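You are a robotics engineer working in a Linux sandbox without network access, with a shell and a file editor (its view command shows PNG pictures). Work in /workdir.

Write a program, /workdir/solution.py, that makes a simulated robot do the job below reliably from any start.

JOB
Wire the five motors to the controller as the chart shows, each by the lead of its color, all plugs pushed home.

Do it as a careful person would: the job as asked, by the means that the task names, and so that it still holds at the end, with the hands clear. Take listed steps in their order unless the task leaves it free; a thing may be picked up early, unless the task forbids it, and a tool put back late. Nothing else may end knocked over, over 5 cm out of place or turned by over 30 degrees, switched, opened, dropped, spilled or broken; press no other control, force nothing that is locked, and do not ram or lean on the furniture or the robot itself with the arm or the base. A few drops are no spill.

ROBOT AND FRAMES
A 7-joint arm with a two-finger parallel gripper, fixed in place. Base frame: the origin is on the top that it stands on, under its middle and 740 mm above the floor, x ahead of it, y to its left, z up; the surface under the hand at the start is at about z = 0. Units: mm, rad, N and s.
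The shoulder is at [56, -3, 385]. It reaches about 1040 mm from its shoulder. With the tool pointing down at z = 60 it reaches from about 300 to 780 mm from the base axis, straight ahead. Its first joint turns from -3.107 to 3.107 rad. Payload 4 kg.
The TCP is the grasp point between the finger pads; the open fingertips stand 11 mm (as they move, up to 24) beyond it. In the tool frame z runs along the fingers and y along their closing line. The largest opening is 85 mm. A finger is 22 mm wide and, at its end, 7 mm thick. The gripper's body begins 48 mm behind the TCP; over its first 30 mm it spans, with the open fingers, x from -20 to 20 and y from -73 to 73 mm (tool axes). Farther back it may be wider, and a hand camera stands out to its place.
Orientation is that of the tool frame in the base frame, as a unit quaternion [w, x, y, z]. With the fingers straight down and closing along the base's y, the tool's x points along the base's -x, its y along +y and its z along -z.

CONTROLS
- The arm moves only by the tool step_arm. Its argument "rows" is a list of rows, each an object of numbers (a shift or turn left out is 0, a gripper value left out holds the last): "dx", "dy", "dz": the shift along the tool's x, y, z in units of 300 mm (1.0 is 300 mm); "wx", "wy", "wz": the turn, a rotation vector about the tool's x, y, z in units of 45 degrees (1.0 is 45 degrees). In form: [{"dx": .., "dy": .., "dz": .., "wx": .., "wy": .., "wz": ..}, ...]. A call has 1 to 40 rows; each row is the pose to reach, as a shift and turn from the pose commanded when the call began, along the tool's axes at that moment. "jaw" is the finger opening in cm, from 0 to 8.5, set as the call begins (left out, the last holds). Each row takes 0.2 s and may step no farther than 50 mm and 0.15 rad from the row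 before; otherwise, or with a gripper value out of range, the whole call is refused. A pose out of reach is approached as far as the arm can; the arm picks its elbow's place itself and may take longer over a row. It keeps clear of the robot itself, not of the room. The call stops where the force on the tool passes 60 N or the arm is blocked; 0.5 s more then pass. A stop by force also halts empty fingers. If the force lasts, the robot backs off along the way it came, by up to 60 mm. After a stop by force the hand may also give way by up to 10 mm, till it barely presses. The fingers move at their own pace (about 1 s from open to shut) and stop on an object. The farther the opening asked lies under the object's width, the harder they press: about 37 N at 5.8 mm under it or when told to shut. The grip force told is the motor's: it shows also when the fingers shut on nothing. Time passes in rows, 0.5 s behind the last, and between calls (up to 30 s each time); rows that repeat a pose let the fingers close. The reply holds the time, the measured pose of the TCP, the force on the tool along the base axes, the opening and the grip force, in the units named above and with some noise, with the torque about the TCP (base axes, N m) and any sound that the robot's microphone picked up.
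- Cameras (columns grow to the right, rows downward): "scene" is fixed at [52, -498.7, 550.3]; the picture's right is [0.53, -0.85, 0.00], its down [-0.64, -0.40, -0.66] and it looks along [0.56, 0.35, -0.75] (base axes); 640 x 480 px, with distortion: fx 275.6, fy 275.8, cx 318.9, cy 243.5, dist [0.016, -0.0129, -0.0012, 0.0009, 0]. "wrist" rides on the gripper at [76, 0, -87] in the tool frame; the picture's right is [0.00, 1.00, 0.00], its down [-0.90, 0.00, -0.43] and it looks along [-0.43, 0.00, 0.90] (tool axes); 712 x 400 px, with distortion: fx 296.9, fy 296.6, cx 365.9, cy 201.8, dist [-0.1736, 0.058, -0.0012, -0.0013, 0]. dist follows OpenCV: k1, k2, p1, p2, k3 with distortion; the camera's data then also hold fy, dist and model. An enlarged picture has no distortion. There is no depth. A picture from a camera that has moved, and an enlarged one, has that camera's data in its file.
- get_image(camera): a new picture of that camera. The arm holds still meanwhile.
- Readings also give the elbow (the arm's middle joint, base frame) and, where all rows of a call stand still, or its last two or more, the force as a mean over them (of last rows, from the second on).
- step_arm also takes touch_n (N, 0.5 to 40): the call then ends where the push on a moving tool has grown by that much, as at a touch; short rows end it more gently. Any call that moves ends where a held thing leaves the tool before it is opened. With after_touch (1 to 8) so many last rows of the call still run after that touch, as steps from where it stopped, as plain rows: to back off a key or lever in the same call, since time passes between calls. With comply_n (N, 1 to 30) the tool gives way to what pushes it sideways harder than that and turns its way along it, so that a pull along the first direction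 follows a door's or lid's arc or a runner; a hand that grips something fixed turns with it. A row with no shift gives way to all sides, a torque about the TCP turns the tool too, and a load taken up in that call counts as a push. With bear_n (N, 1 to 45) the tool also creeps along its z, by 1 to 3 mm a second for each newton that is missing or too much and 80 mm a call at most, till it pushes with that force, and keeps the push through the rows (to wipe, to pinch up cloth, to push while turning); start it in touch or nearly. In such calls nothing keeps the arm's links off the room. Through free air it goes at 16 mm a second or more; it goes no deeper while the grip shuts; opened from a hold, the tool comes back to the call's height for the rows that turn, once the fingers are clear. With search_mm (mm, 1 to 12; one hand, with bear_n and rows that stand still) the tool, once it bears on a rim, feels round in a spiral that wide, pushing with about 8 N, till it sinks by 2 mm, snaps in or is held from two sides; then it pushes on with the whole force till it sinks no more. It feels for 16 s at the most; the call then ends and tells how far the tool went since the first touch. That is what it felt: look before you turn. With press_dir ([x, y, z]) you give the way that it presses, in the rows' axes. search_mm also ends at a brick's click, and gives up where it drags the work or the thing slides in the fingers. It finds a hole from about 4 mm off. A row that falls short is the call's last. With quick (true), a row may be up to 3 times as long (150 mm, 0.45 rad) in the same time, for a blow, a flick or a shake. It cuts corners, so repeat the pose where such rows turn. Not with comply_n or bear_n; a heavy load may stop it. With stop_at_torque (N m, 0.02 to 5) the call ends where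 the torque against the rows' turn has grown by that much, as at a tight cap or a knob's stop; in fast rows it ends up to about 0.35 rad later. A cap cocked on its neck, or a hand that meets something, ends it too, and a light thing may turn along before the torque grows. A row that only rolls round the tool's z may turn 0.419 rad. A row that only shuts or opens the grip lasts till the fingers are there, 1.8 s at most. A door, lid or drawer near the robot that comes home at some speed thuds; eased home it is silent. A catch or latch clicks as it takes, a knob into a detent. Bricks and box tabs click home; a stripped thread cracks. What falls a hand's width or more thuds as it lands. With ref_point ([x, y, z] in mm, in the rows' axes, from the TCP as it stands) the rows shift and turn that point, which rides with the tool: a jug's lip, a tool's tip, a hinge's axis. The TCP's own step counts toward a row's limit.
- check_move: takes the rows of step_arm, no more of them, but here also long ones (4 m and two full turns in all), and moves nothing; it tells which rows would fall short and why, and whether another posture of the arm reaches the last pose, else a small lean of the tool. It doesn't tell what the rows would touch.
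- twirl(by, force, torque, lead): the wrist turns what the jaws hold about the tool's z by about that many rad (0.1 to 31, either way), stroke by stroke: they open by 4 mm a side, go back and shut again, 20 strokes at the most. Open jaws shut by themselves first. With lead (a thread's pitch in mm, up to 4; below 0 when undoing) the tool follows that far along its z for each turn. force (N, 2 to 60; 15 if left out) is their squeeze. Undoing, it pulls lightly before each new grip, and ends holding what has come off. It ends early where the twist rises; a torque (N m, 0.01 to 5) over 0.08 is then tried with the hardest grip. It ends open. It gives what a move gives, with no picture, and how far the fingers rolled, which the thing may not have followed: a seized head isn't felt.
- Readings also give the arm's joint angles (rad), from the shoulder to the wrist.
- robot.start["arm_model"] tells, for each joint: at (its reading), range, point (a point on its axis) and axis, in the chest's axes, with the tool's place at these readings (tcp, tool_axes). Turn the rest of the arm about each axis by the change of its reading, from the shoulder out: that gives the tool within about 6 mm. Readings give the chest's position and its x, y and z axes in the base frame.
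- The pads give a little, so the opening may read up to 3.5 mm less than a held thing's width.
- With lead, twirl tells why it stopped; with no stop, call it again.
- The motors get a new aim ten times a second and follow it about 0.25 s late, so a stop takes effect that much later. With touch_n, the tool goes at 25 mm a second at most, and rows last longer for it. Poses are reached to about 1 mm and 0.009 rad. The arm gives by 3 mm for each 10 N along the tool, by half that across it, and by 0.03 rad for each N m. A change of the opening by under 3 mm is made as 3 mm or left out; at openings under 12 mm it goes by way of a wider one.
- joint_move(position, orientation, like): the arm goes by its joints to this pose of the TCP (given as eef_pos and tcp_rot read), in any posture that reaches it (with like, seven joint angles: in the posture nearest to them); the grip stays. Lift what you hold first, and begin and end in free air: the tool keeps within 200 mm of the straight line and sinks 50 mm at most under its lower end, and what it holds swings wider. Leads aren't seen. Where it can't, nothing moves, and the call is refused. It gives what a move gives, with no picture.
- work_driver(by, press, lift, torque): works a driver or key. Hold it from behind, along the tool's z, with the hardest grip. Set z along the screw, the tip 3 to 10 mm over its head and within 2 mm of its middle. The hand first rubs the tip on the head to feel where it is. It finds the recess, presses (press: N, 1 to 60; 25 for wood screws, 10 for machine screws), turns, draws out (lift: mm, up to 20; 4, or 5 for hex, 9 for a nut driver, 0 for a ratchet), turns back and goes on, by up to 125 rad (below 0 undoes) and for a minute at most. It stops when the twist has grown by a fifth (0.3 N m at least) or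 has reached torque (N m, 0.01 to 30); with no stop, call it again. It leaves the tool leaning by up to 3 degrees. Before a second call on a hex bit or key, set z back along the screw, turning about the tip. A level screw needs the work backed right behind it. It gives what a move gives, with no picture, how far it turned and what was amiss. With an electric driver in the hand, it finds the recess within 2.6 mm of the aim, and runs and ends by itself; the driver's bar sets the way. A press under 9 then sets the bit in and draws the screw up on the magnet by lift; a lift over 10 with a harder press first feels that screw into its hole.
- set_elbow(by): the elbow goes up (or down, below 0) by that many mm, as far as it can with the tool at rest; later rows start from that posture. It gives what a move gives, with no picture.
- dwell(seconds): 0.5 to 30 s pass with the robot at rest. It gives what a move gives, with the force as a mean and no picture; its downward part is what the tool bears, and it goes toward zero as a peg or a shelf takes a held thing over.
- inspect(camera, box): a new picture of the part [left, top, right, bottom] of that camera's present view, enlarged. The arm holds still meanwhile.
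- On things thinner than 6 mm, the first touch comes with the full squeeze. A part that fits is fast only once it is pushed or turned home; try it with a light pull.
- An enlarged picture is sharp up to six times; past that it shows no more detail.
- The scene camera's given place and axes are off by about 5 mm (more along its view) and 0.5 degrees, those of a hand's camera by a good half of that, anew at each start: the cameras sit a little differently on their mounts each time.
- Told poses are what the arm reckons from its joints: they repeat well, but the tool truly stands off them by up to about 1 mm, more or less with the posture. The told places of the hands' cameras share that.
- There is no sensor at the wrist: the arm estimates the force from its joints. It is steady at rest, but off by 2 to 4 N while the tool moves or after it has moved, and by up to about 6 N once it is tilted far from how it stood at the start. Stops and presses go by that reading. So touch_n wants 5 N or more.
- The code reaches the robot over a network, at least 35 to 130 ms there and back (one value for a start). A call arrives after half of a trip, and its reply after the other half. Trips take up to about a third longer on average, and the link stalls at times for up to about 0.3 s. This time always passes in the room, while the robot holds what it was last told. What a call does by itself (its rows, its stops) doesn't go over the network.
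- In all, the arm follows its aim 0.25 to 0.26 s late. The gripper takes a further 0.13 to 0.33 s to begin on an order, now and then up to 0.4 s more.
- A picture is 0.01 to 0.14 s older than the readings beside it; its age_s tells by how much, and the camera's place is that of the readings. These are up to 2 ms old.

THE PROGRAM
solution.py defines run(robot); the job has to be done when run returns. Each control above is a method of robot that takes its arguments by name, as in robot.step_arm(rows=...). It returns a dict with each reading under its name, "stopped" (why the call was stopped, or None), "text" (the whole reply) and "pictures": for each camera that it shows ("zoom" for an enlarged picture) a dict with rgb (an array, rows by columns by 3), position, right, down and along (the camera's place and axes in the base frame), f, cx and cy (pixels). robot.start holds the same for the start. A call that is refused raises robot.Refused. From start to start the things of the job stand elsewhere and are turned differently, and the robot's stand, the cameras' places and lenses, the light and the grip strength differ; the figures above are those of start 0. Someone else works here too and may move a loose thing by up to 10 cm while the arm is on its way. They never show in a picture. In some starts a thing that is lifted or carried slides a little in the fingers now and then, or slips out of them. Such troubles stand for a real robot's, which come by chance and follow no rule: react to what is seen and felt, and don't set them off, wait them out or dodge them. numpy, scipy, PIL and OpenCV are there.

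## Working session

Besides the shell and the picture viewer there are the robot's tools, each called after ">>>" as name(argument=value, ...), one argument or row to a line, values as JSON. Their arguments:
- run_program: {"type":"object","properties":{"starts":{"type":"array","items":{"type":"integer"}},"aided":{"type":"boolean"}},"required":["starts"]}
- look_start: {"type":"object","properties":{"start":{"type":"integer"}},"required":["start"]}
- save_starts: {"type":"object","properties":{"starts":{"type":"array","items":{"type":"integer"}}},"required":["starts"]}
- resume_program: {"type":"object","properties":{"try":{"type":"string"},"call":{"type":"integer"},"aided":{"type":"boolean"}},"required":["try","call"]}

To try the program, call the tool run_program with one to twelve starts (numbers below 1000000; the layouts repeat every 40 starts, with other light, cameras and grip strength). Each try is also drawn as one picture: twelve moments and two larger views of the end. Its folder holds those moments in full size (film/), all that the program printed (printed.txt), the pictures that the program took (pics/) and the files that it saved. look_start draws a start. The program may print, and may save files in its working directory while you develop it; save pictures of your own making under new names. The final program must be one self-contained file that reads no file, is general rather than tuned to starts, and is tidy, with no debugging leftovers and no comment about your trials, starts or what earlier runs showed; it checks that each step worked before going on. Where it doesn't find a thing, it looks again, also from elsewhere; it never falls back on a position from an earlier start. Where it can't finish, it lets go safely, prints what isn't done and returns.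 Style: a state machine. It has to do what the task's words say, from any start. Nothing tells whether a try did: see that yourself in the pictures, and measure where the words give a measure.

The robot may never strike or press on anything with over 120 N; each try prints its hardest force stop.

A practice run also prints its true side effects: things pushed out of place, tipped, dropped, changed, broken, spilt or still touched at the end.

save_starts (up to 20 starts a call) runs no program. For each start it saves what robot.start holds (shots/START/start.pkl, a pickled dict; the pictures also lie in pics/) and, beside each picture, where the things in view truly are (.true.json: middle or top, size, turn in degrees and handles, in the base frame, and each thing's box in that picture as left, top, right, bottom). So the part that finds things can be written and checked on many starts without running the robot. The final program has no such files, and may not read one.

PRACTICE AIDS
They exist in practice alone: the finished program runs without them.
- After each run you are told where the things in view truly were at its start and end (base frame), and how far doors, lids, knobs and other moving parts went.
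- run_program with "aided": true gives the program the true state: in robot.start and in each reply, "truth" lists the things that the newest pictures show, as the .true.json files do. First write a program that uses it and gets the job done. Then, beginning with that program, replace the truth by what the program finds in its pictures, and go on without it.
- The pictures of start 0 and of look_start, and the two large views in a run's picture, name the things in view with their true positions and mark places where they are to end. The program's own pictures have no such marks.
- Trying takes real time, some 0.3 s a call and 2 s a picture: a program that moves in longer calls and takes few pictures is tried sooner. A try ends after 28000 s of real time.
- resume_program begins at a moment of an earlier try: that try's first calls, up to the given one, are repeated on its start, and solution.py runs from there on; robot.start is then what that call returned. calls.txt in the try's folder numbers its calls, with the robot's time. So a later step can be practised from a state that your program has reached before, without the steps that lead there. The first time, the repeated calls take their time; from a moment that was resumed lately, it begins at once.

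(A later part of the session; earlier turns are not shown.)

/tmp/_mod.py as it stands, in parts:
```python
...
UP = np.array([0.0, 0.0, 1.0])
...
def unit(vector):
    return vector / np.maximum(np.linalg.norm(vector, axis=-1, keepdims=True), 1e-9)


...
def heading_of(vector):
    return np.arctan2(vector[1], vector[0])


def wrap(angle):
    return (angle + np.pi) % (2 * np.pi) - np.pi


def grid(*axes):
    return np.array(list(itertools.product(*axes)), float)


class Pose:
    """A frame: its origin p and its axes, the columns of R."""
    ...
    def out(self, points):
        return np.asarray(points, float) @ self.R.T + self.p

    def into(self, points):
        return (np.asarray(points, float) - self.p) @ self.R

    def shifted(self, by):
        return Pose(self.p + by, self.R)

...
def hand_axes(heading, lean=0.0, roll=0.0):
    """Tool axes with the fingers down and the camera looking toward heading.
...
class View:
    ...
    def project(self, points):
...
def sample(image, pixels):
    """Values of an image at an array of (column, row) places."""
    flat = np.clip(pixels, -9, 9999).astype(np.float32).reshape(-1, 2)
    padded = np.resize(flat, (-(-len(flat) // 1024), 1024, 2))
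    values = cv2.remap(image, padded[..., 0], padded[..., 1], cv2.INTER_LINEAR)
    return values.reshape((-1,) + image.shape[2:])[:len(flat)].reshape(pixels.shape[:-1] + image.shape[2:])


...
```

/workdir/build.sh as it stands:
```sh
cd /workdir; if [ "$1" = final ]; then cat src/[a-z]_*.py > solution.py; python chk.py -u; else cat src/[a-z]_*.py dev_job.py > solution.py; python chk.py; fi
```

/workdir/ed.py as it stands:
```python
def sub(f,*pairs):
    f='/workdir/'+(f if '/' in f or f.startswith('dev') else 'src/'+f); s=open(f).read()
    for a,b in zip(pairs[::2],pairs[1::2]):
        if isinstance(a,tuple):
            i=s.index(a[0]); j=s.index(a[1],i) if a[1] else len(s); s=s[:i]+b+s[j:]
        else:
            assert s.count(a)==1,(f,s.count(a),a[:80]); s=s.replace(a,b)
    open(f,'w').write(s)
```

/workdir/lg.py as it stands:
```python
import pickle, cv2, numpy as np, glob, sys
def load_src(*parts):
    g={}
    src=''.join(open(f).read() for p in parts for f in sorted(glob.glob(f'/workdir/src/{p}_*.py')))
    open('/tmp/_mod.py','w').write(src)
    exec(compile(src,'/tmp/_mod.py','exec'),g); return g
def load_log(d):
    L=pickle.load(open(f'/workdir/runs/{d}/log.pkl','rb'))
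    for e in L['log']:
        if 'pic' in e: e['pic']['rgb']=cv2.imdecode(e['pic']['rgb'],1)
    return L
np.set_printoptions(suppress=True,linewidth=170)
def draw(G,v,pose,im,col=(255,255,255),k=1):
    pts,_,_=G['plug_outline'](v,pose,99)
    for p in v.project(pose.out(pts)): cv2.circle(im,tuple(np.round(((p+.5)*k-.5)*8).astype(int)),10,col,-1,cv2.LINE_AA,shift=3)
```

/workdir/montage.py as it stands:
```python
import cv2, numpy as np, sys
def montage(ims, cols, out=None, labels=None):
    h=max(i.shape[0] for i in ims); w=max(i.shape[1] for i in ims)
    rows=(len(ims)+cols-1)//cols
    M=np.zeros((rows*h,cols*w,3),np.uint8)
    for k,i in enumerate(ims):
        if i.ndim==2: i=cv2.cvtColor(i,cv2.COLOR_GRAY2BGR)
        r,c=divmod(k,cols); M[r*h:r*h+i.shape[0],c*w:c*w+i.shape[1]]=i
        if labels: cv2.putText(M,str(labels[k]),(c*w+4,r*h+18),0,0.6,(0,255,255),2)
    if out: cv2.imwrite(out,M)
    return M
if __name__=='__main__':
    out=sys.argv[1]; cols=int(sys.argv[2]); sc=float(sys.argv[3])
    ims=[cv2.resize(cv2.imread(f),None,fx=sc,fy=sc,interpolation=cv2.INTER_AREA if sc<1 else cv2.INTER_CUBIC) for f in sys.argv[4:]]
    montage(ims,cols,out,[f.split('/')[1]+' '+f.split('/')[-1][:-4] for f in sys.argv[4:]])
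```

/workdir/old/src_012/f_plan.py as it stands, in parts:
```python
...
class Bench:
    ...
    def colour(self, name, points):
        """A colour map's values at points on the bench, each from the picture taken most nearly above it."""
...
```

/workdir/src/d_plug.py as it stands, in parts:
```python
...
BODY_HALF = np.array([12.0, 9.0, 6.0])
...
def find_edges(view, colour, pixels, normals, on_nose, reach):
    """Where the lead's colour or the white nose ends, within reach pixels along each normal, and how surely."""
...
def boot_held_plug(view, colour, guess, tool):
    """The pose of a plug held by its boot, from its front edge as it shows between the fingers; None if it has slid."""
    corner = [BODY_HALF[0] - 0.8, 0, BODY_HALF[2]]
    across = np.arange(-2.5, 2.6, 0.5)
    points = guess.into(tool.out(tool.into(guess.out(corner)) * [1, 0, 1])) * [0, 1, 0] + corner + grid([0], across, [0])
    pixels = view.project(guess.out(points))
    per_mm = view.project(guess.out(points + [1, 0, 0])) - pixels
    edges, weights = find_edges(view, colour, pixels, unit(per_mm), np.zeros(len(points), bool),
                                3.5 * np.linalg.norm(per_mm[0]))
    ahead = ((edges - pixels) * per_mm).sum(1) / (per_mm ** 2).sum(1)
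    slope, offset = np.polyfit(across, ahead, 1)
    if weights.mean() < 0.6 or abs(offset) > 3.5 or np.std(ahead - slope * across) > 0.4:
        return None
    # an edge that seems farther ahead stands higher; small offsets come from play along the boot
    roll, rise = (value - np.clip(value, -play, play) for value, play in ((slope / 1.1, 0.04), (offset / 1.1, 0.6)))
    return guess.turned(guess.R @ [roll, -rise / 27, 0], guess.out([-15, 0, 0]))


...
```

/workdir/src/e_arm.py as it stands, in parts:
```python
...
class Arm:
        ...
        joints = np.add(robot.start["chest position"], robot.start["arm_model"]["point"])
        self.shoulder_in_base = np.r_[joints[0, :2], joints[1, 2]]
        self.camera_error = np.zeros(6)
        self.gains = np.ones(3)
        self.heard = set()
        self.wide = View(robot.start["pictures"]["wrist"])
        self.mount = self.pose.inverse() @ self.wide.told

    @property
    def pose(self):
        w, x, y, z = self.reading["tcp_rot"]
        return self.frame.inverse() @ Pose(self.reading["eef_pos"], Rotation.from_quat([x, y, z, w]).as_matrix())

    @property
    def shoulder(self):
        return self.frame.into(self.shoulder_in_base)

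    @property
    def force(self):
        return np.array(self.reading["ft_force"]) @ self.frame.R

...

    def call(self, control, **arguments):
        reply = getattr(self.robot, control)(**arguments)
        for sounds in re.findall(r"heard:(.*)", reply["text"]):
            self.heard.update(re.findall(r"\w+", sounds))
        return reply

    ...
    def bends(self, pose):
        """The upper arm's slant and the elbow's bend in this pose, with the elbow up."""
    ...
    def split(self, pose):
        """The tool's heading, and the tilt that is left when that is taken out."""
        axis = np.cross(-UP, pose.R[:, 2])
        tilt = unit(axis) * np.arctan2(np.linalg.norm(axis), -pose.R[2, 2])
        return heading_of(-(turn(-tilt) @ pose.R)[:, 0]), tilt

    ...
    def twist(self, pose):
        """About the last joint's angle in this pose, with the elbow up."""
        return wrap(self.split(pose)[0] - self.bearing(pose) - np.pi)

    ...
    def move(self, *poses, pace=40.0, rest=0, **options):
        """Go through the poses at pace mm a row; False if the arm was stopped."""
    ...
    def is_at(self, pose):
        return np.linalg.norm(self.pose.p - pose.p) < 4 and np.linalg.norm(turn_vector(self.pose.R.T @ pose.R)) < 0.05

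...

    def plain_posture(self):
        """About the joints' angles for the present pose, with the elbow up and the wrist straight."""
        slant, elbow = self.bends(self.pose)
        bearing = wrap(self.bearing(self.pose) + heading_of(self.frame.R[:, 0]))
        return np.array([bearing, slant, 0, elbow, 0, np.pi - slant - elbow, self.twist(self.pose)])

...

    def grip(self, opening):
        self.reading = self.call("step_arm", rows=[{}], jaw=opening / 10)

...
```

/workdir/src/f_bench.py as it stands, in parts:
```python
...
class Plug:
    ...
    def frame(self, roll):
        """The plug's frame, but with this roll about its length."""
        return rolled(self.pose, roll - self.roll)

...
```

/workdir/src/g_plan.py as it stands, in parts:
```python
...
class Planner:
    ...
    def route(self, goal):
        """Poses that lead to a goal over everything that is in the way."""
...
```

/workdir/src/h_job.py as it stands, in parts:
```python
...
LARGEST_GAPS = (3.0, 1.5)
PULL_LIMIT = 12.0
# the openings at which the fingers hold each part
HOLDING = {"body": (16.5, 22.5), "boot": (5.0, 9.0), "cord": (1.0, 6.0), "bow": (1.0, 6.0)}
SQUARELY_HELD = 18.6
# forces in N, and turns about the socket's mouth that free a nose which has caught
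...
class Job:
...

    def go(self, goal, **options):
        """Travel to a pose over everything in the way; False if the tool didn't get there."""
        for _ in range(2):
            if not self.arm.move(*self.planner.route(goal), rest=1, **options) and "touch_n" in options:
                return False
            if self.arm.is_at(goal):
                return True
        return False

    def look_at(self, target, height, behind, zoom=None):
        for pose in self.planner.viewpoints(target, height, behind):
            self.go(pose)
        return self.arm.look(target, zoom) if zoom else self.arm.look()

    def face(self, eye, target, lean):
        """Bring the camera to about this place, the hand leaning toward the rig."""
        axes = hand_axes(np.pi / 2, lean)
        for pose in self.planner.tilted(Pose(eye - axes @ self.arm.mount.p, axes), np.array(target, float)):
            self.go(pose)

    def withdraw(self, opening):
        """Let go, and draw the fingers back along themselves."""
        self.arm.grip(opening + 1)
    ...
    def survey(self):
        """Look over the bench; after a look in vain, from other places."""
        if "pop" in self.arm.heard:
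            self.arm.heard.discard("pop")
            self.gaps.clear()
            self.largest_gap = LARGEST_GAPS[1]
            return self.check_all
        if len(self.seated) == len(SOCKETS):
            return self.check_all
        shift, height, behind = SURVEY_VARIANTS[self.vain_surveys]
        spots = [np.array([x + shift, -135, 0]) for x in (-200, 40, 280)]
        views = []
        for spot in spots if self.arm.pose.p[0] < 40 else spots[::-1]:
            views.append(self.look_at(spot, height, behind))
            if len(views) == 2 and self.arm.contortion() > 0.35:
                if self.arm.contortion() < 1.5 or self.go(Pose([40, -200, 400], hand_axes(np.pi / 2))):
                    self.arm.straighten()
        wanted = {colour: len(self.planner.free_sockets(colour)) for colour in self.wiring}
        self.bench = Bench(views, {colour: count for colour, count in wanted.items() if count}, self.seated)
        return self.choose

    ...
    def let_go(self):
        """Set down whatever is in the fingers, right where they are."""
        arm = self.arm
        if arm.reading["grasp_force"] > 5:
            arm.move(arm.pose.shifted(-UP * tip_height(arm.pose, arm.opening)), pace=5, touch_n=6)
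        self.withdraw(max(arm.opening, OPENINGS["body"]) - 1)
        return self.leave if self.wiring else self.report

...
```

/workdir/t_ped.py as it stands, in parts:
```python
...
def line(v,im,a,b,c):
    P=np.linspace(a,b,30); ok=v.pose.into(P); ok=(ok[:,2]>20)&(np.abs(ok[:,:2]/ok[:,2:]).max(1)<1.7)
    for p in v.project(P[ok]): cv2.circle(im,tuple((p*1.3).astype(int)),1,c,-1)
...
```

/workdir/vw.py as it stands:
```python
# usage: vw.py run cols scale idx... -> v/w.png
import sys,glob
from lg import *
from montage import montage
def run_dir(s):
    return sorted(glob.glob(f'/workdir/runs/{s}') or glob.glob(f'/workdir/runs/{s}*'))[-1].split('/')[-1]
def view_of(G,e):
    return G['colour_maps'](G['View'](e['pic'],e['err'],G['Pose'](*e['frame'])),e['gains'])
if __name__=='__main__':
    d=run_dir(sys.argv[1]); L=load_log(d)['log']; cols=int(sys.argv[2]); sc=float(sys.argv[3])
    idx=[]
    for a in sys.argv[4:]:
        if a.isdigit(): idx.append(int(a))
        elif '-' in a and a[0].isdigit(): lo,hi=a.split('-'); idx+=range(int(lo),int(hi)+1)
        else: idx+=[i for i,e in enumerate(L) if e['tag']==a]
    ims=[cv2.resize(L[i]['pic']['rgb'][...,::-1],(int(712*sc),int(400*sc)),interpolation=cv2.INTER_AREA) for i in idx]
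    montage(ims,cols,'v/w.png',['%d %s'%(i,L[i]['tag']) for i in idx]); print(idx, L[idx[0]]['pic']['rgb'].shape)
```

View /workdir/v/w.png

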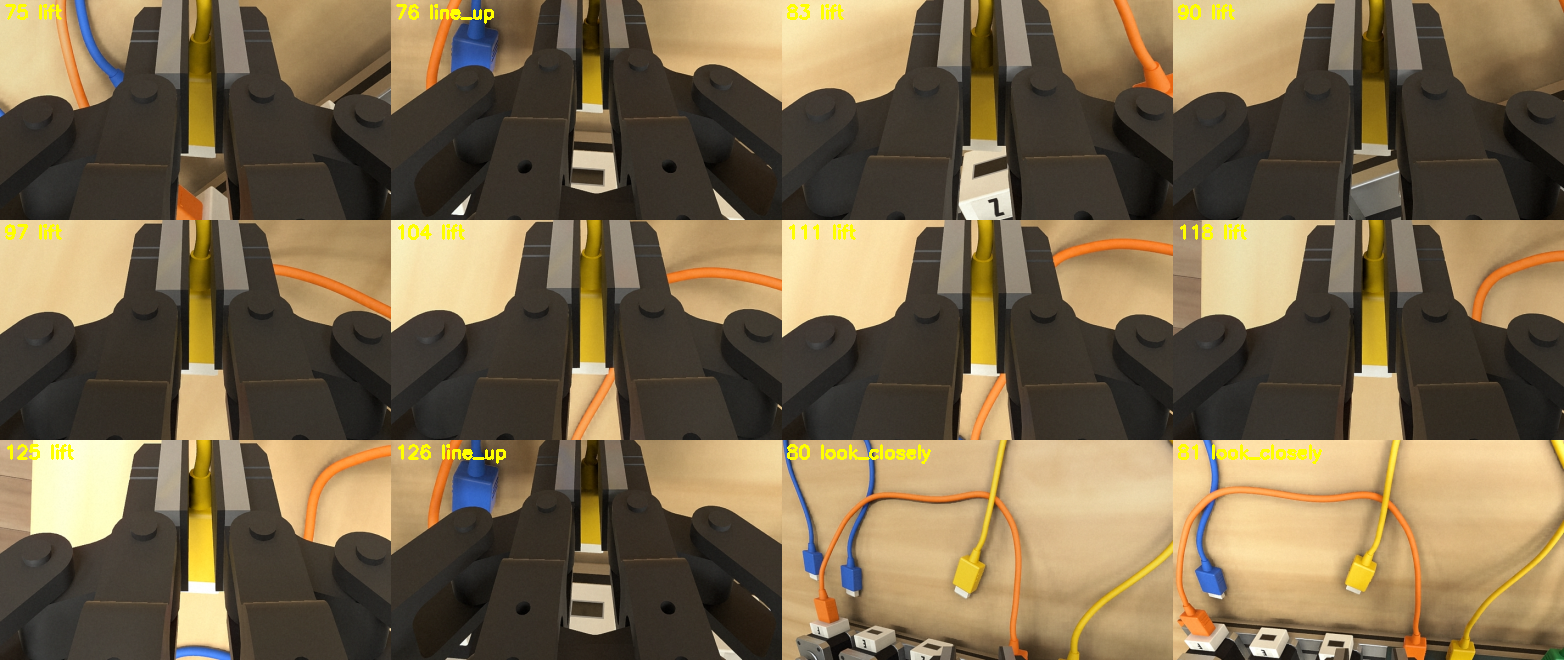

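```bash
cd /workdir && cat > solution.py <<'E'
import numpy as np
def run(robot):
    def show(t,r): print(t,np.round(r['joint angles'],2),r['eef_pos'],r['time_s'],r['stopped'])
    show('start',robot.start)
    r=robot.step_arm(rows=[{'dz':-k*30/300} for k in (1,2,3,3)]); show('up',r)
    try:
        r=robot.joint_move(position=[610,-237,400],orientation=[0,0.7071,-0.7071,0],like=[-0.37,0.6,0,1.1,0,1.4,-1.2]); show('jm',r)
    except robot.Refused as e: print('refused',e)
E
cat t_boot.py
```

```text
from vw import *
import glob
G=load_src('a','b','c','d'); globals().update({k:v for k,v in G.items() if k[0]!='_'})
ims=[];lab=[]
for d in sorted(sum((glob.glob('runs/%s*'%a) for a in sys.argv[1:]),[])):
    L=load_log(d[5:])['log']; T=open(d+'/trace.txt').read()
    for i,e in enumerate(L):
        if e['tag'] in('lift','line_up') and e['jaw']<10 and e['socket'] is not None:
            v=view_of(G,e); tool=Pose(*e['tool']); pose=tool@Pose(*e['grip'])
            xs,ys=np.meshgrid(np.arange(-40,30,0.2),np.arange(-8,8,0.2),indexing='ij')
            # the strip seen through the gap: centred on the tool's middle plane
            mid=pose.into(tool.out(tool.into(pose.out([10,0,6]))*[1,0,1]))[1]
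            im=sample(v.rgb,v.project(pose.out(np.stack([xs,ys+mid,0*xs+6],-1))))[::-1,::-1,::-1].copy()
            for x in (12,-12): cv2.line(im,(0,int((30-x)*5)),(12,int((30-x)*5)),(0,255,255),1)
            ims.append(im); lab.append('%s:%d'%(d[14:],i))
print(len(ims)); montage(ims[:66],22,'v/w.png',lab[:66])
```

>>> resume_program(
  try="028_start29",
  call=372,
)

```text
start 29: the program ran to its end; ended at 689 s after 2 calls; force stops 0; side effects: none; picture: runs/029_start29/film.png
truly, at the start (base frame, mm): red motor lead middle [641.0, -298.0, -1.0]; red plug middle [629.0, -205.0, 6.0], turned -12.0 degrees; red plug middle [688.0, -217.0, 6.0], turned -12.0 degrees; green motor lead middle [509.0, -153.0, 3.0]; green plug middle [442.0, -86.0, 6.0], turned 26.0 degrees; green plug middle [496.0, -60.0, 6.0], turned 26.0 degrees; blue motor lead middle [946.0, -156.0, 3.0]; blue plug middle [903.0, -73.0, 6.0], turned 9.0 degrees; blue plug middle [962.0, -64.0, 6.0], turned 9.0 degrees; yellow motor lead middle [263.0, -147.0, 3.0]; yellow plug middle [229.0, -60.0, 6.0], turned 3.0 degrees; yellow plug middle [289.0, -57.0, 6.0], turned 3.0 degrees; orange motor lead middle [567.0, -223.0, 3.0]; orange plug middle [527.0, -140.0, 6.0], turned 16.0 degrees; orange plug middle [584.0, -124.0, 6.0], turned 16.0 degrees; wiring chart middle [568.0, 260.0, 133.0], turned -1.0 degrees
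truly, at the end (base frame, mm): red motor lead middle [428.0, -140.0, 17.0]; red plug middle [360.0, -59.0, 34.0], turned 0.0 degrees; red plug middle [494.0, -48.0, 34.0], turned -1.0 degrees; green motor lead middle [483.0, -140.0, 15.0]; green plug middle [425.0, -59.0, 34.0], turned 0.0 degrees; green plug middle [532.0, -48.0, 34.0], turned 0.0 degrees; blue motor lead middle [589.0, -239.0, 4.0]; blue plug middle [591.0, -180.0, 6.0], turned -178.0 degrees; blue plug middle [674.0, -197.0, 7.0], turned 109.0 degrees; yellow motor lead middle [688.0, -136.0, 15.0]; yellow plug middle [608.0, -48.0, 34.0], turned 1.0 degrees; yellow plug middle [780.0, -59.0, 34.0], turned 0.0 degrees; orange motor lead middle [739.0, -135.0, 16.0]; orange plug middle [646.0, -48.0, 34.0], turned 1.0 degrees; orange plug middle [845.0, -59.0, 35.0], turned -1.0 degrees
start [ 0.29  1.47  2.09  1.83  1.82 -2.04 -3.06] [452.3, -177.9, 248.4] 676.0 None
up [ 0.29  1.38  2.12  1.79  1.88 -2.05 -3.06] [450.1, -178.7, 288.4] 677.0 None
jm [-0.3   0.75  0.3   0.78 -0.2   1.64 -1.06] [609.4, -237.2, 400.1] 689.5 None
```

```bash
cd /workdir && cat > t_boot2.py <<'E'
from vw import *
import glob,re
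G=load_src('a','b','c','d'); globals().update({k:v for k,v in G.items() if k[0]!='_'})
ims=[];lab=[]
for d in sorted(sum((glob.glob('runs/%s*'%a) for a in sys.argv[1:]),[])):
    L=load_log(d[5:])['log']; T=open(d+'/trace.txt').read().split('\n')
    for i,e in enumerate(L):
        if e['tag'] in('lift','line_up') and e['jaw']<10 and e['socket'] is not None:
            v=view_of(G,e); tool=Pose(*e['tool']); grip=Pose(*e['grip']); guess=tool@grip; colour=e['colour']
            corner = [BODY_HALF[0] - 0.8, 0, BODY_HALF[2]]
            across = np.arange(-2.5, 2.6, 0.5)
            points = guess.into(tool.out(tool.into(guess.out(corner)) * [1, 0, 1])) * [0, 1, 0] + corner + grid([0], across, [0])
            pixels = v.project(guess.out(points)); per_mm = v.project(guess.out(points + [1, 0, 0])) - pixels
            edges, weights = find_edges(v, colour, pixels, unit(per_mm), np.zeros(len(points), bool),6 * np.linalg.norm(per_mm[0]))
            ahead = ((edges - pixels) * per_mm).sum(1) / (per_mm ** 2).sum(1); slope, offset = np.polyfit(across, ahead, 1)
            k=next(k for k,l in enumerate(T) if re.search(r' p%d( |$)'%i,l) and l[0]!=' ')
            res=' '.join(l.strip() for l in T[k+1:k+5] if l.strip().startswith(('press','socket','boot None')))[:95]
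            print(d[14:],i,e['tag'][:3],colour[0],e['socket'],'off %.1f sl %.2f sd %.1f w %.1f jaw %.1f'%(offset,slope,np.std(ahead-slope*across),weights.mean(),e['jaw']),'g',grip.p.round(1)[[0,2]],'%.0f'%np.degrees(np.arcsin(grip.R[2,0])),res)
            xs,ys=np.meshgrid(np.arange(-40,30,0.2),np.arange(-8,8,0.2),indexing='ij')
            # the strip in the tool's middle plane frame
            fr=tool@Pose([-23.5,0,20],np.diag([-1,1,-1.]))
            im=sample(v.rgb,v.project(fr.out(np.stack([xs,ys,0*xs+6],-1))))[::-1,::-1,::-1].copy()
            for x in (12,-12): cv2.line(im,(0,int((30-x)*5)),(12,int((30-x)*5)),(0,255,255),1)
            ims.append(im); lab.append('%s:%d'%(d[14:],i))
print(len(ims)); montage(ims[:66],22,'v/w.png',lab[:66])
E
python t_boot2.py 028
```

```text
1 80 lif r 5 off 0.1 sl 0.01 sd 0.0 w 1.0 jaw 7.6 g [-23.1  19.4] -0 
1 81 lin r 5 off 1.7 sl 0.02 sd 0.0 w 1.0 jaw 7.2 g [-23.1  19.4] -0 socket [0.1 0.2 0.3] press 10N/-8.1 14N/-2.3 snap -1N/-2.2 jaw 7.2
1 108 lif b 7 off 0.3 sl -0.06 sd 0.0 w 1.0 jaw 7.6 g [-24.3  16.1] -0 
1 109 lin b 7 off -0.7 sl -0.02 sd 0.0 w 1.0 jaw 7.6 g [-24.3  16.1] -0 socket [-0.0 -0.1 -0.2] press 11N/-5.2 17N/-0.5 snap -1N/0.4 jaw 7.6
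22 64 lif o 9 off -0.9 sl 0.01 sd 0.0 w 1.0 jaw 7.6 g [-24.1  19.1] -0 
22 65 lin o 9 off -0.5 sl 0.02 sd 0.0 w 1.0 jaw 7.6 g [-24.1  19.3] 0 socket [-0.2 0.3 0.4] press 6N/-5.8 13N/-2.0 25N/0.1 snap -2N/0.5 jaw 7.6
22 88 lif b 2 off -0.9 sl -0.00 sd 0.0 w 1.0 jaw 8.1 g [-23.2  20.9] 0 
22 89 lin b 2 off -0.5 sl 0.00 sd 0.0 w 1.0 jaw 8.1 g [-23.2  21. ] 1 socket [0.0 0.1 0.2] press 11N/-6.1 14N/-0.2 snap -0N/-0.2 jaw 8.1
23 49 lif r 5 off 0.2 sl 0.02 sd 0.2 w 0.1 jaw 6.5 g [-24.   18.4] 0 boot None 6.5
23 75 lif o 9 off 0.1 sl -0.00 sd 0.0 w 1.0 jaw 7.7 g [-23.9  21.2] -0 
23 76 lin o 9 off -0.0 sl 0.00 sd 0.0 w 1.0 jaw 7.7 g [-23.9  21.2] -0 socket [-0.0 0.1 0.2] press 9N/-6.5 18N/0.3 snap 1N/0.3 jaw 7.7
23 126 lif y 8 off 0.9 sl 0.02 sd 0.0 w 1.0 jaw 7.7 g [-22.8  21.7] -0 
23 127 lin y 8 off -0.3 sl 0.04 sd 0.0 w 1.0 jaw 7.7 g [-22.8  21.6] -1 socket [-0.1 0.1 0.1] press 10N/-7.3 20N/-6.3 23N/-0.8 snap 1N/-0.1 jaw 7.7
25 66 lif b 2 off -2.6 sl -0.00 sd 0.0 w 1.0 jaw 8.0 g [-24.2  18.8] -0 boot None 8.0
25 103 lif o 9 off -1.0 sl 0.01 sd 0.0 w 1.0 jaw 8.0 g [-23.4  19. ] 0 
25 104 lin o 9 off -0.9 sl 0.02 sd 0.0 w 1.0 jaw 7.6 g [-23.4  19.2] 1 socket [-0.3 0.1 0.1] press 9N/-5.3 20N/-5.1 25N/0.6 snap 2N/0.9 jaw 7.6
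26 82 lif b 7 off -2.3 sl 0.00 sd 0.0 w 1.0 jaw 8.1 g [-23.4  18.7] -0 
26 83 lin b 7 off 1.8 sl -0.02 sd 0.0 w 1.0 jaw 7.0 g [-23.4  19.5] 3 
27 59 lif o 9 off -0.3 sl 0.03 sd 0.0 w 1.0 jaw 7.7 g [-23.2  21.7] 0 
27 60 lin o 9 off 0.3 sl 0.04 sd 0.0 w 1.0 jaw 7.7 g [-23.2  21.7] 0 socket [0.2 0.1 0.3] press 11N/-7.6 22N/-5.0 32N/-4.5 30N/-4.6 32N/-3.8 30N/-2.4 snap 1N/-1.5 j
27 75 lif y 8 off -1.6 sl -0.00 sd 0.0 w 1.0 jaw 7.7 g [-23.9  17.7] 1 
27 76 lin y 8 off -0.1 sl 0.00 sd 0.0 w 1.0 jaw 7.7 g [-23.9  18.2] 2 socket [-0.1 -0.0 -0.0] press 11N/-7.3 21N/-0.7 snap 2N/-0.7 jaw 7.7
27 86 lif b 2 off -1.9 sl 0.06 sd 0.0 w 1.0 jaw 7.7 g [-23.3  20.9] 0 
27 87 lin b 2 off -1.3 sl -0.17 sd 3.6 w 0.1 jaw 0.0 g [-23.2  21.5] 2 
28 59 lif o 9 off -0.2 sl 0.01 sd 0.0 w 1.0 jaw 7.6 g [-23.8  20.7] -0 
28 60 lin o 9 off -0.9 sl 0.01 sd 0.0 w 1.0 jaw 7.6 g [-23.8  20.7] -0 socket [-0.2 0.0 -0.0] press 12N/-6.6 20N/-6.4 26N/-0.3 snap 1N/-0.1 jaw 7.9
28 83 lif y 8 off 0.1 sl 0.04 sd 0.0 w 1.0 jaw 7.6 g [-23.  19.] -0 
28 84 lin y 8 off 0.2 sl 0.05 sd 0.0 w 1.0 jaw 7.6 g [-23.  19.] -0 socket [-0.3 -0.0 -0.0] press 12N/-7.4 20N/-5.0 27N/-2.0 snap 4N/-1.8 jaw 7.6
28 91 lif b 2 off -0.1 sl -0.00 sd 0.0 w 1.0 jaw 7.6 g [-22.6  22.5] -0 
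28 101 lif b 7 off 2.2 sl -0.02 sd 0.0 w 1.0 jaw 6.9 g [-23.4  19.9] -0 
28 102 lin b 7 off 1.5 sl -0.01 sd 0.0 w 1.0 jaw 6.9 g [-23.4  19.1] -3 socket [-0.1 0.2 0.2] press 16N/-10.4 24N/-10.6 32N/-10.0 32N/-9.6 31N/-8.7 33N/-10.3 35N/-7.4 
29 58 lif o 9 off 0.1 sl 0.00 sd 0.0 w 1.0 jaw 7.6 g [-22.3  21. ] 0 
29 59 lin o 9 off 0.4 sl -0.00 sd 0.0 w 1.0 jaw 7.6 g [-22.3  21. ] 0 socket [-0.2 -0.1 -0.1] press 11N/-7.3 21N/-7.2 24N/-1.6 snap 2N/-1.3 jaw 7.6
29 74 lif y 8 off 0.3 sl 0.02 sd 0.0 w 1.0 jaw 7.6 g [-22.6  18.9] 0 
29 75 lin y 8 off 0.6 sl 0.02 sd 0.0 w 1.0 jaw 7.6 g [-22.6  18.9] 0 socket [0.1 0.1 0.1] press 11N/-7.6 20N/-6.3 29N/-5.2 29N/-5.2 29N/-4.4 28N/-2.5 snap -1N/-1.3 
30 42 lif r 5 off 0.3 sl -0.01 sd 0.0 w 1.0 jaw 7.6 g [-24.   21.3] 0 
30 43 lin r 5 off -0.4 sl -0.02 sd 0.0 w 1.0 jaw 7.6 g [-24.   21.3] 0 socket [-0.0 -0.0 -0.0] press 16N/-3.5 18N/0.2 snap 2N/0.2 jaw 7.6
30 53 lif o 9 off -1.3 sl 0.01 sd 0.0 w 1.0 jaw 7.6 g [-23.9  19.8] -0 
30 54 lin o 9 off -1.1 sl 0.00 sd 0.0 w 1.0 jaw 7.6 g [-23.9  20.1] 1 socket [-0.2 0.0 -0.0] press 10N/-6.2 20N/-5.8 24N/0.0 snap 3N/0.1 jaw 7.6
31 58 lif o 9 off -1.0 sl 0.02 sd 0.0 w 1.0 jaw 7.6 g [-24.1  22.3] 0 
31 59 lin o 9 off 0.0 sl 0.03 sd 0.0 w 1.0 jaw 7.6 g [-24.1  22.5] 1 socket [0.5 -0.1 -0.1] press 12N/-6.9 19N/-6.6 27N/-4.7 25N/-1.1 snap 2N/-0.8 jaw 8.1
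31 74 lif y 8 off -0.2 sl 0.03 sd 0.0 w 1.0 jaw 7.6 g [-23.2  17.8] 0 
31 75 lin y 8 off -1.1 sl 0.04 sd 0.0 w 1.0 jaw 7.6 g [-23.2  17.8] 0 socket [0.1 -0.1 -0.2] press 11N/-7.6 19N/-1.3 snap 3N/-1.3 jaw 7.6
32 51 lif o 9 off -1.1 sl -0.03 sd 0.1 w 1.0 jaw 7.6 g [-22.8  21.4] 0 
32 52 lin o 9 off 0.4 sl -0.01 sd 0.0 w 1.0 jaw 7.6 g [-22.8  21.6] 1 socket [0.5 0.1 0.3] press 12N/-7.8 17N/-2.5 snap 0N/-2.4 jaw 7.6
32 75 lif y 8 off -1.2 sl 0.02 sd 0.0 w 1.0 jaw 7.6 g [-22.8  16.4] -0 
32 76 lin y 8 off 0.1 sl 0.03 sd 0.0 w 1.0 jaw 7.6 g [-22.8  16.7] 1 socket [-0.2 0.2 0.2] press 11N/-10.2 26N/-10.3 30N/-10.3 31N/-10.3 29N/-10.1 0N/-10.0 STOP sto
32 83 lif y 8 off -2.8 sl -0.45 sd 1.2 w 1.0 jaw 7.6 g [-23.7  14.9] 0 boot None 7.6
32 90 lif y 8 off -1.0 sl -0.67 sd 1.8 w 0.9 jaw 7.6 g [-22.9  15.3] -0 boot None 7.6
32 97 lif y 8 off -2.4 sl 0.34 sd 1.0 w 0.9 jaw 7.6 g [-23.7  16.1] 0 boot None 7.6
32 104 lif y 8 off -2.3 sl -0.26 sd 0.6 w 1.0 jaw 7.6 g [-23.9  15.7] -0 boot None 7.6
32 111 lif y 8 off -2.0 sl -0.35 sd 1.0 w 0.9 jaw 7.6 g [-23.2  16.8] -0 boot None 7.6
32 118 lif y 8 off -1.8 sl -0.31 sd 0.8 w 1.0 jaw 7.6 g [-23.   16.2] 0 boot None 7.6
32 125 lif y 8 off -2.8 sl -0.01 sd 0.0 w 1.0 jaw 7.6 g [-23.7  16.5] -0 
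32 126 lin y 8 off 0.3 sl -0.00 sd 0.0 w 1.0 jaw 7.6 g [-23.7  17.6] 4 socket [-0.1 0.1 0.1] press 12N/-6.9 16N/-1.5 snap 2N/-1.4 jaw 7.6
32 142 lif b 2 off -0.5 sl -0.03 sd 0.0 w 1.0 jaw 7.6 g [-23.6  20.2] -0 
32 143 lin b 2 off 0.4 sl -0.02 sd 0.0 w 1.0 jaw 7.6 g [-23.6  20.2] -0 socket [0.1 0.0 0.1] press 11N/-4.3 15N/-1.7 snap 3N/-1.7 jaw 7.6
36 53 lif y 8 off -1.4 sl 0.00 sd 0.0 w 1.0 jaw 8.1 g [-24.3  19.4] 0 
36 54 lin y 8 off -0.6 sl -0.00 sd 0.0 w 1.0 jaw 7.5 g [-24.3  19.8] 2 socket [0.1 0.2 0.3] press 11N/-4.4 16N/0.1 snap 1N/0.1 jaw 7.5
36 69 lif r 5 off 1.4 sl -0.01 sd 0.0 w 1.0 jaw 8.1 g [-23.3  21.7] 0 
36 70 lin r 5 off 0.5 sl -0.01 sd 0.0 w 1.0 jaw 8.1 g [-23.3  21.4] -1 socket [0.2 0.0 -0.0] press 8N/-6.8 18N/-1.1 snap -0N/-0.9 jaw 8.1
61
```

View /workdir/v/w.png

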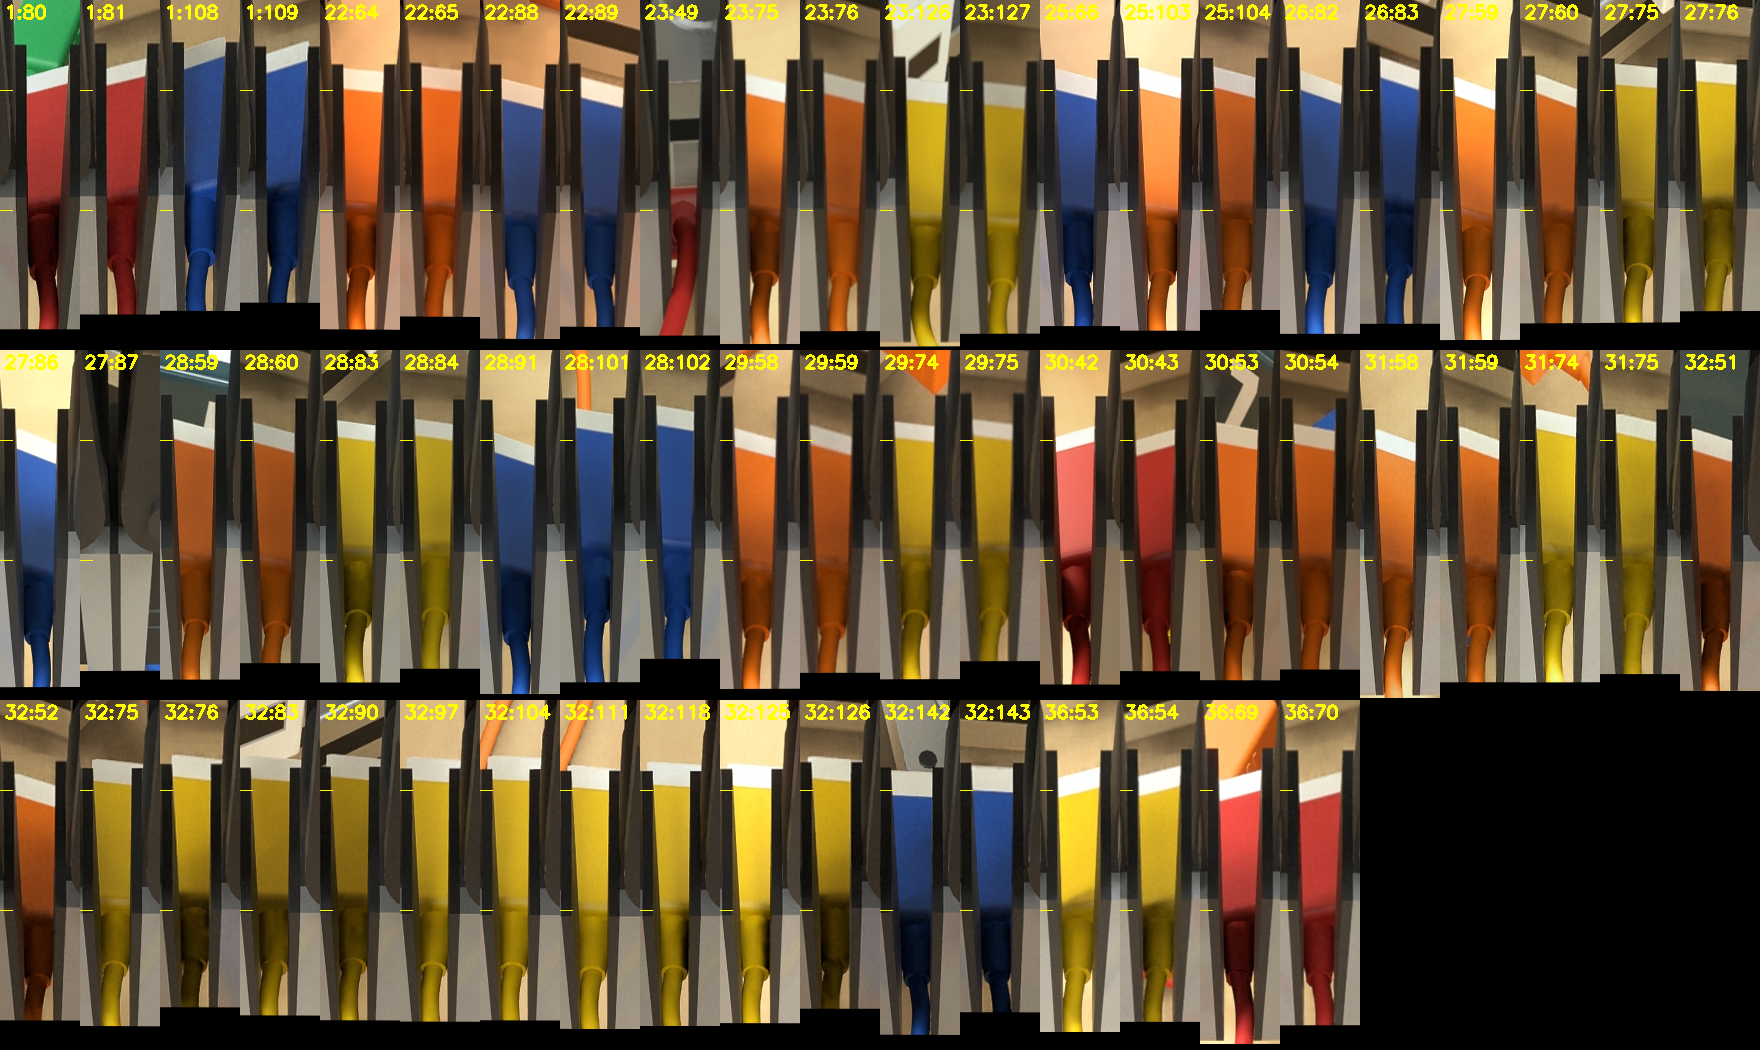

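```bash
cd /workdir && python - <<'E'
from ed import sub
sub('d_plug.py', ("    edges, weights = find_edges(view, colour, pixels, unit(per_mm), np.zeros(len(points), bool),", "    ahead = ((edges"),
'''    steps = np.arange(-5, 5, 0.25)
    coloured = sample(view.maps[colour], pixels[:, None] + steps[:, None] * per_mm[:, None]) > 0.5
    rough = steps[np.argmax(np.cumsum(coloured.mean(0) - 0.5))]
    edges, weights = find_edges(view, colour, pixels + rough * per_mm, unit(per_mm), np.zeros(len(points), bool),
                                np.linalg.norm(per_mm[0]))
''')
sub('e_arm.py', ("    def plain_posture(self):", "    def grip(self"), '''    def plain_posture(self, pose):
        """About the joints' angles for a pose, with the elbow up and the wrist straight."""
        slant, elbow = self.bends(pose)
        bearing = wrap(self.bearing(pose) + heading_of(self.frame.R[:, 0]))
        return np.array([bearing, slant, 0, elbow, 0, np.pi - slant - elbow, self.twist(pose)])

    def contortion(self):
        """By how many rad the shoulder, the elbow's swing or the forearm's roll has left the plain posture."""
        return np.abs(self.plain_posture(self.pose) - self.reading["joint angles"])[[0, 2, 4]].max()

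    def straighten(self, pose):
        """Go by the joints to a pose, in the plain posture."""
        goal = self.frame @ pose
        orientation = np.roll(Rotation.from_matrix(goal.R).as_quat(), 1)
        try:
            self.reading = self.call("joint_move", position=goal.p.tolist(), orientation=orientation.tolist(),
                                     like=self.plain_posture(pose).tolist())
        except self.robot.Refused:
            self.reading = self.call("set_elbow", by=300)

''',
"    def call(self, control", '''    @property
    def is_gripping(self):
        return self.reading["grasp_force"] > 5

    def call(self, control''')
sub('h_job.py', ("    def go(self, goal", "    def look_at"), '''    def go(self, goal, **options):
        """Travel to a pose over everything in the way; False if the tool didn't get there."""
        arm = self.arm
        for again in (True, False):
            if not arm.move(*self.planner.route(goal), rest=1, **options) and "touch_n" in options:
                return False
            if arm.is_at(goal):
                return True
            if again and not arm.is_gripping and arm.contortion() > LARGE_CONTORTION:
                self.straighten()
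        return False

    def straighten(self):
        """Bring the arm back to its plain posture; if it is far from that, high over the bench."""
        arm = self.arm
        if arm.contortion() < LARGE_CONTORTION:
            arm.straighten(arm.pose)
        else:
            arm.move(arm.pose.shifted(UP * max(0, 240 - arm.pose.p[2])), HIGH_POSE)
            arm.straighten(HIGH_POSE)

''',
("            if len(views) == 2 and self.arm.contortion() > 0.35:", "        wanted = {"), '''            if len(views) == 2 and self.arm.contortion() > SMALL_CONTORTION:
                self.straighten()
''',
"PULL_LIMIT = 12.0\n", "PULL_LIMIT = 12.0\nSMALL_CONTORTION, LARGE_CONTORTION = 0.35, 1.2\nHIGH_POSE = Pose([40, -200, 400], hand_axes(np.pi / 2))\n",
'if arm.reading["grasp_force"] > 5:', 'if arm.is_gripping:')
s=open('t_boot2.py').read()
s=s.replace("            edges, weights = find_edges(v, colour, pixels, unit(per_mm), np.zeros(len(points), bool),6 * np.linalg.norm(per_mm[0]))",
"""            steps = np.arange(-5, 5, 0.25); coloured = sample(v.maps[colour], pixels[:, None] + steps[:, None] * per_mm[:, None]) > 0.5
            rough = steps[np.argmax(np.cumsum(coloured.mean(0) - 0.5))]
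            edges, weights = find_edges(v, colour, pixels+rough*per_mm, unit(per_mm), np.zeros(len(points), bool),np.linalg.norm(per_mm[0]))""").replace("'off %.1f","'r %.1f'%rough,'off %.1f")
open('t_boot2.py','w').write(s)
E
sh build.sh; python t_boot2.py 028 026 021| awk '{d=$7-$9; if (d<0) d=-d; if (d>0.5 || $13>0.1 || $15<0.9 || /None/) print}' | cut -c1-100
grep -n "" runs/028_start23/trace.txt | grep -v "^[0-9]*:choose\|survey\|look_cl" | sed -n '30,62p;92,125p' | cut -c1-170
```

```text
ok 1964 lines
21 123 lin b 2 r 4.8 off 6.2 sl 0.43 sd 0.6 w 0.1 jaw 6.8 g [-24.3  21.8] 1 
2 113 lif o 9 r -0.2 off -0.0 sl 0.02 sd 0.0 w 1.0 jaw 7.5 g [-23.   20.7] 0 boot None 6.7
2 114 lin o 9 r 3.5 off 3.6 sl -0.01 sd 0.0 w 1.0 jaw 6.7 g [-23.   20.7] 0 boot None 6.7
21 51 lif o 9 r -1.2 off -1.1 sl -0.01 sd 0.0 w 1.0 jaw 7.6 g [-24.2  19.1] -0 boot None 6.5
21 52 lin o 9 r 4.8 off 6.5 sl -0.02 sd 0.0 w 1.0 jaw 6.5 g [-24.2  19.3] 1 boot None 6.5
23 49 lif r 5 r -5.0 off -4.6 sl -0.12 sd 0.8 w 0.0 jaw 6.5 g [-24.   18.4] 0 boot None 6.5
25 66 lif b 2 r -3.0 off -2.6 sl -0.00 sd 0.0 w 1.0 jaw 8.0 g [-24.2  18.8] -0 boot None 8.0
27 87 lin b 2 r -5.0 off -5.4 sl 0.13 sd 0.8 w 0.1 jaw 0.0 g [-23.2  21.5] 2 
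32 83 lif y 8 r -3.5 off -3.2 sl -0.02 sd 0.0 w 0.9 jaw 7.6 g [-23.7  14.9] 0 boot None 7.6
32 90 lif y 8 r -2.0 off -1.6 sl -0.06 sd 0.1 w 0.9 jaw 7.6 g [-22.9  15.3] -0 boot None 7.6
32 97 lif y 8 r -2.2 off -2.0 sl -0.02 sd 0.0 w 0.9 jaw 7.6 g [-23.7  16.1] 0 boot None 7.6
32 104 lif y 8 r -2.8 off -2.6 sl 0.04 sd 0.3 w 0.9 jaw 7.6 g [-23.9  15.7] -0 boot None 7.6
32 111 lif y 8 r -2.5 off -2.3 sl -0.02 sd 0.0 w 0.9 jaw 7.6 g [-23.2  16.8] -0 boot None 7.6
32 118 lif y 8 r -2.2 off -2.1 sl 0.02 sd 0.1 w 0.9 jaw 7.6 g [-23.   16.2] 0 boot None 7.6
121
38:lift #71 t=112 p26
39:    held [-5.0 -1.1 21.1][0.2 7.7 0.0] 1.00 18.0 prior [-3.6 0.0 20.6][-0.0 8.5 -0.0]
40:carry #73 t=115
41:line_up #74 t=117 p27
42:    held [-5.2 -0.8 21.2][-0.1 8.0 -0.3] 0.94 18.0 prior [-5.0 -1.1 21.1][0.2 7.7 0.0]
43:    socket [0.2 0.1 0.2]
44:push #76 t=119
45:    press 13N/-5.4 18N/-3.4 25N/0.5 snap 3N/0.6 jaw 18.0
47:    JOINT [-0.24 0.75 -0.35 1.34 0.27 1.10 -1.72] -> [-0.04 0.71 0.02 1.36 -0.02 1.07 -1.51]
48:    r[135 -23]87 r[195 -27]86 o[45 -128]61 o[-11 -101]59 y[-347 47]122 b[410 -16]79 b[350 -7]79
50:    plan r[195 -27]86 z6 p0 r-2 cov0 sock 0 body 0 cost 13.4 end1 lean/roll [10 -0] tip -0 snag 0.0 reach 704 lay [-206 -110] 20
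52:    close 1.00 [195.0 -26.4 6.0]
54:    plan r[195 -26]86 z6 p0 r0 cov3 sock 0 body 0 cost 13.5 end1 lean/roll [-0 0] tip 0 snag 0.0 reach 712 lay [-206 -110] 20
55:grasp #96 t=148
56:    #100 [194.5 -32.3 24.0] F [-2 0 1] 21.9 r13: T
57:    jaw 18.0
58:lift #101 t=159
59:    #102 [193.9 -32.4 36.9] F [-1 0 -0] 18.0 r6: T
60:lay_down #102 t=161
61:    rest [95 -70 6] hd 89
62:    #103 [193.9 -32.2 36.9] F [-1 -0 -0] 18.0 r1: T
64:    r[135 -24]87 r[196 -27]86 o[45 -128]62 o[-10 -101]59 y[-347 47]121 b[410 -16]78 b[350 -8]76
66:    plan r[135 -24]87 z6 p1 r0 cov0 sock 5 body 0 cost 13.5 end-1 lean/roll [2 0] tip 0 snag 0.0 reach 651 lay [-80 -120] -139
68:    close 0.97 [135.0 -23.4 6.6]
70:    plan r[135 -23]87 z6 p0 r0 cov0 sock 5 body 0 cost 13.6 end-1 lean/roll [9 0] tip 0 snag 0.0 reach 646 lay [-80 -120] -139
71:grasp #118 t=184
72:    jaw 18.0
73:lift #123 t=194
74:    #124 [134.4 -31.7 38.0] F [0 -1 0] 18.0 r7: T
75:lay_down #124 t=196
76:    rest [65 -70 6] hd 89
77:    #125 [134.8 -31.4 38.1] F [0 -0 0] 18.0 r1: T
79:    JOINT [-0.24 0.75 -0.35 1.35 0.26 1.10 -1.72] -> [-0.04 0.71 0.02 1.36 -0.02 1.07 -1.50]
119:    r[-250 -132]161 o[45 -129]62 o[-10 -101]60 y[-347 47]121 b[410 -16]79 b[349 -8]78
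121:    plan r[-250 -132]161 z6 p0 r2 cov0 sock 5 body 0 cost 0.2 lean/roll [0 0] tip 0 snag 0.0 reach 272
123:    close 1.00 [-250.6 -130.8 5.5]
125:    plan r[-251 -131]161 z6 p0 r0 cov1 sock 5 body 0 cost 0.0 lean/roll [-0 0] tip 0 snag 0.0 reach 269
126:grasp #203 t=346
127:    #207 [-246.8 -131.4 23.7] F [-1 -0 2] 26.9 r13: T
128:    jaw 18.0
129:lift #208 t=358 p64
130:    held [-4.4 0.2 18.6][-0.2 -0.0 -0.1] 0.91 18.0 prior [-3.9 0.0 18.5][0.0 0.0 0.0]
131:carry #210 t=361
132:line_up #211 t=364 p65
133:    held [-4.8 -0.6 18.8][-0.1 -0.6 0.2] 0.89 18.0 prior [-4.4 0.2 18.6][-0.2 -0.0 -0.1]
134:    socket [-0.0 0.0 0.0]
135:push #213 t=366
136:    press 18N/-5.4 19N/-3.7 23N/0.4 snap 1N/0.5 jaw 18.0
138:    o[45 -128]62 o[-10 -101]60 y[-347 46]121 b[410 -17]78 b[350 -8]76
140:    plan o[-10 -101]60 z6 p-2 r2 cov0 sock 4 body 0 cost 16.2 end-1 lean/roll [-2 -0] tip 4 snag 0.0 reach 507 lay [206 -120] -139
142:    close 0.94 [-9.6 -101.1 5.9]
144:    plan o[45 -128]62 z6 p-3 r0 cov0 sock 9 boot 0 cost 17.4 end1 lean/roll [-3 -14] tip -0 snag 0.0 reach 484 lay [75 -149] 20
146:    close 0.98 [44.8 -127.9 5.9]
148:    plan o[45 -128]61 z6 p0 r0 cov0 sock 9 boot 0 cost 17.2 end1 lean/roll [-0 -13] tip -0 snag 0.0 reach 480 lay [75 -149] 20
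149:grasp #238 t=400
150:    #242 [27.9 -148.4 26.1] F [-2 0 2] 13.6 r13: T
151:    jaw 7.7
152:lift #244 t=414 p75
153:    boot [0.0 0.0] 7.7
154:carry #246 t=417
155:line_up #249 t=438 p76
156:    boot [0.0 0.0] 7.7
157:    socket [-0.0 0.1 0.2]
158:push #251 t=440
159:    press 9N/-6.5 18N/0.3 snap 1N/0.3 jaw 7.7
161:    o[93 -149]168 y[-347 47]121 y[-297 81]118 b[410 -17]79 b[351 -8]76
163:    plan o[93 -149]168 z6 p0 r0 cov0 sock 4 body 0 cost 0.3 lean/roll [8 -0] tip -0 snag 0.0 reach 657
```

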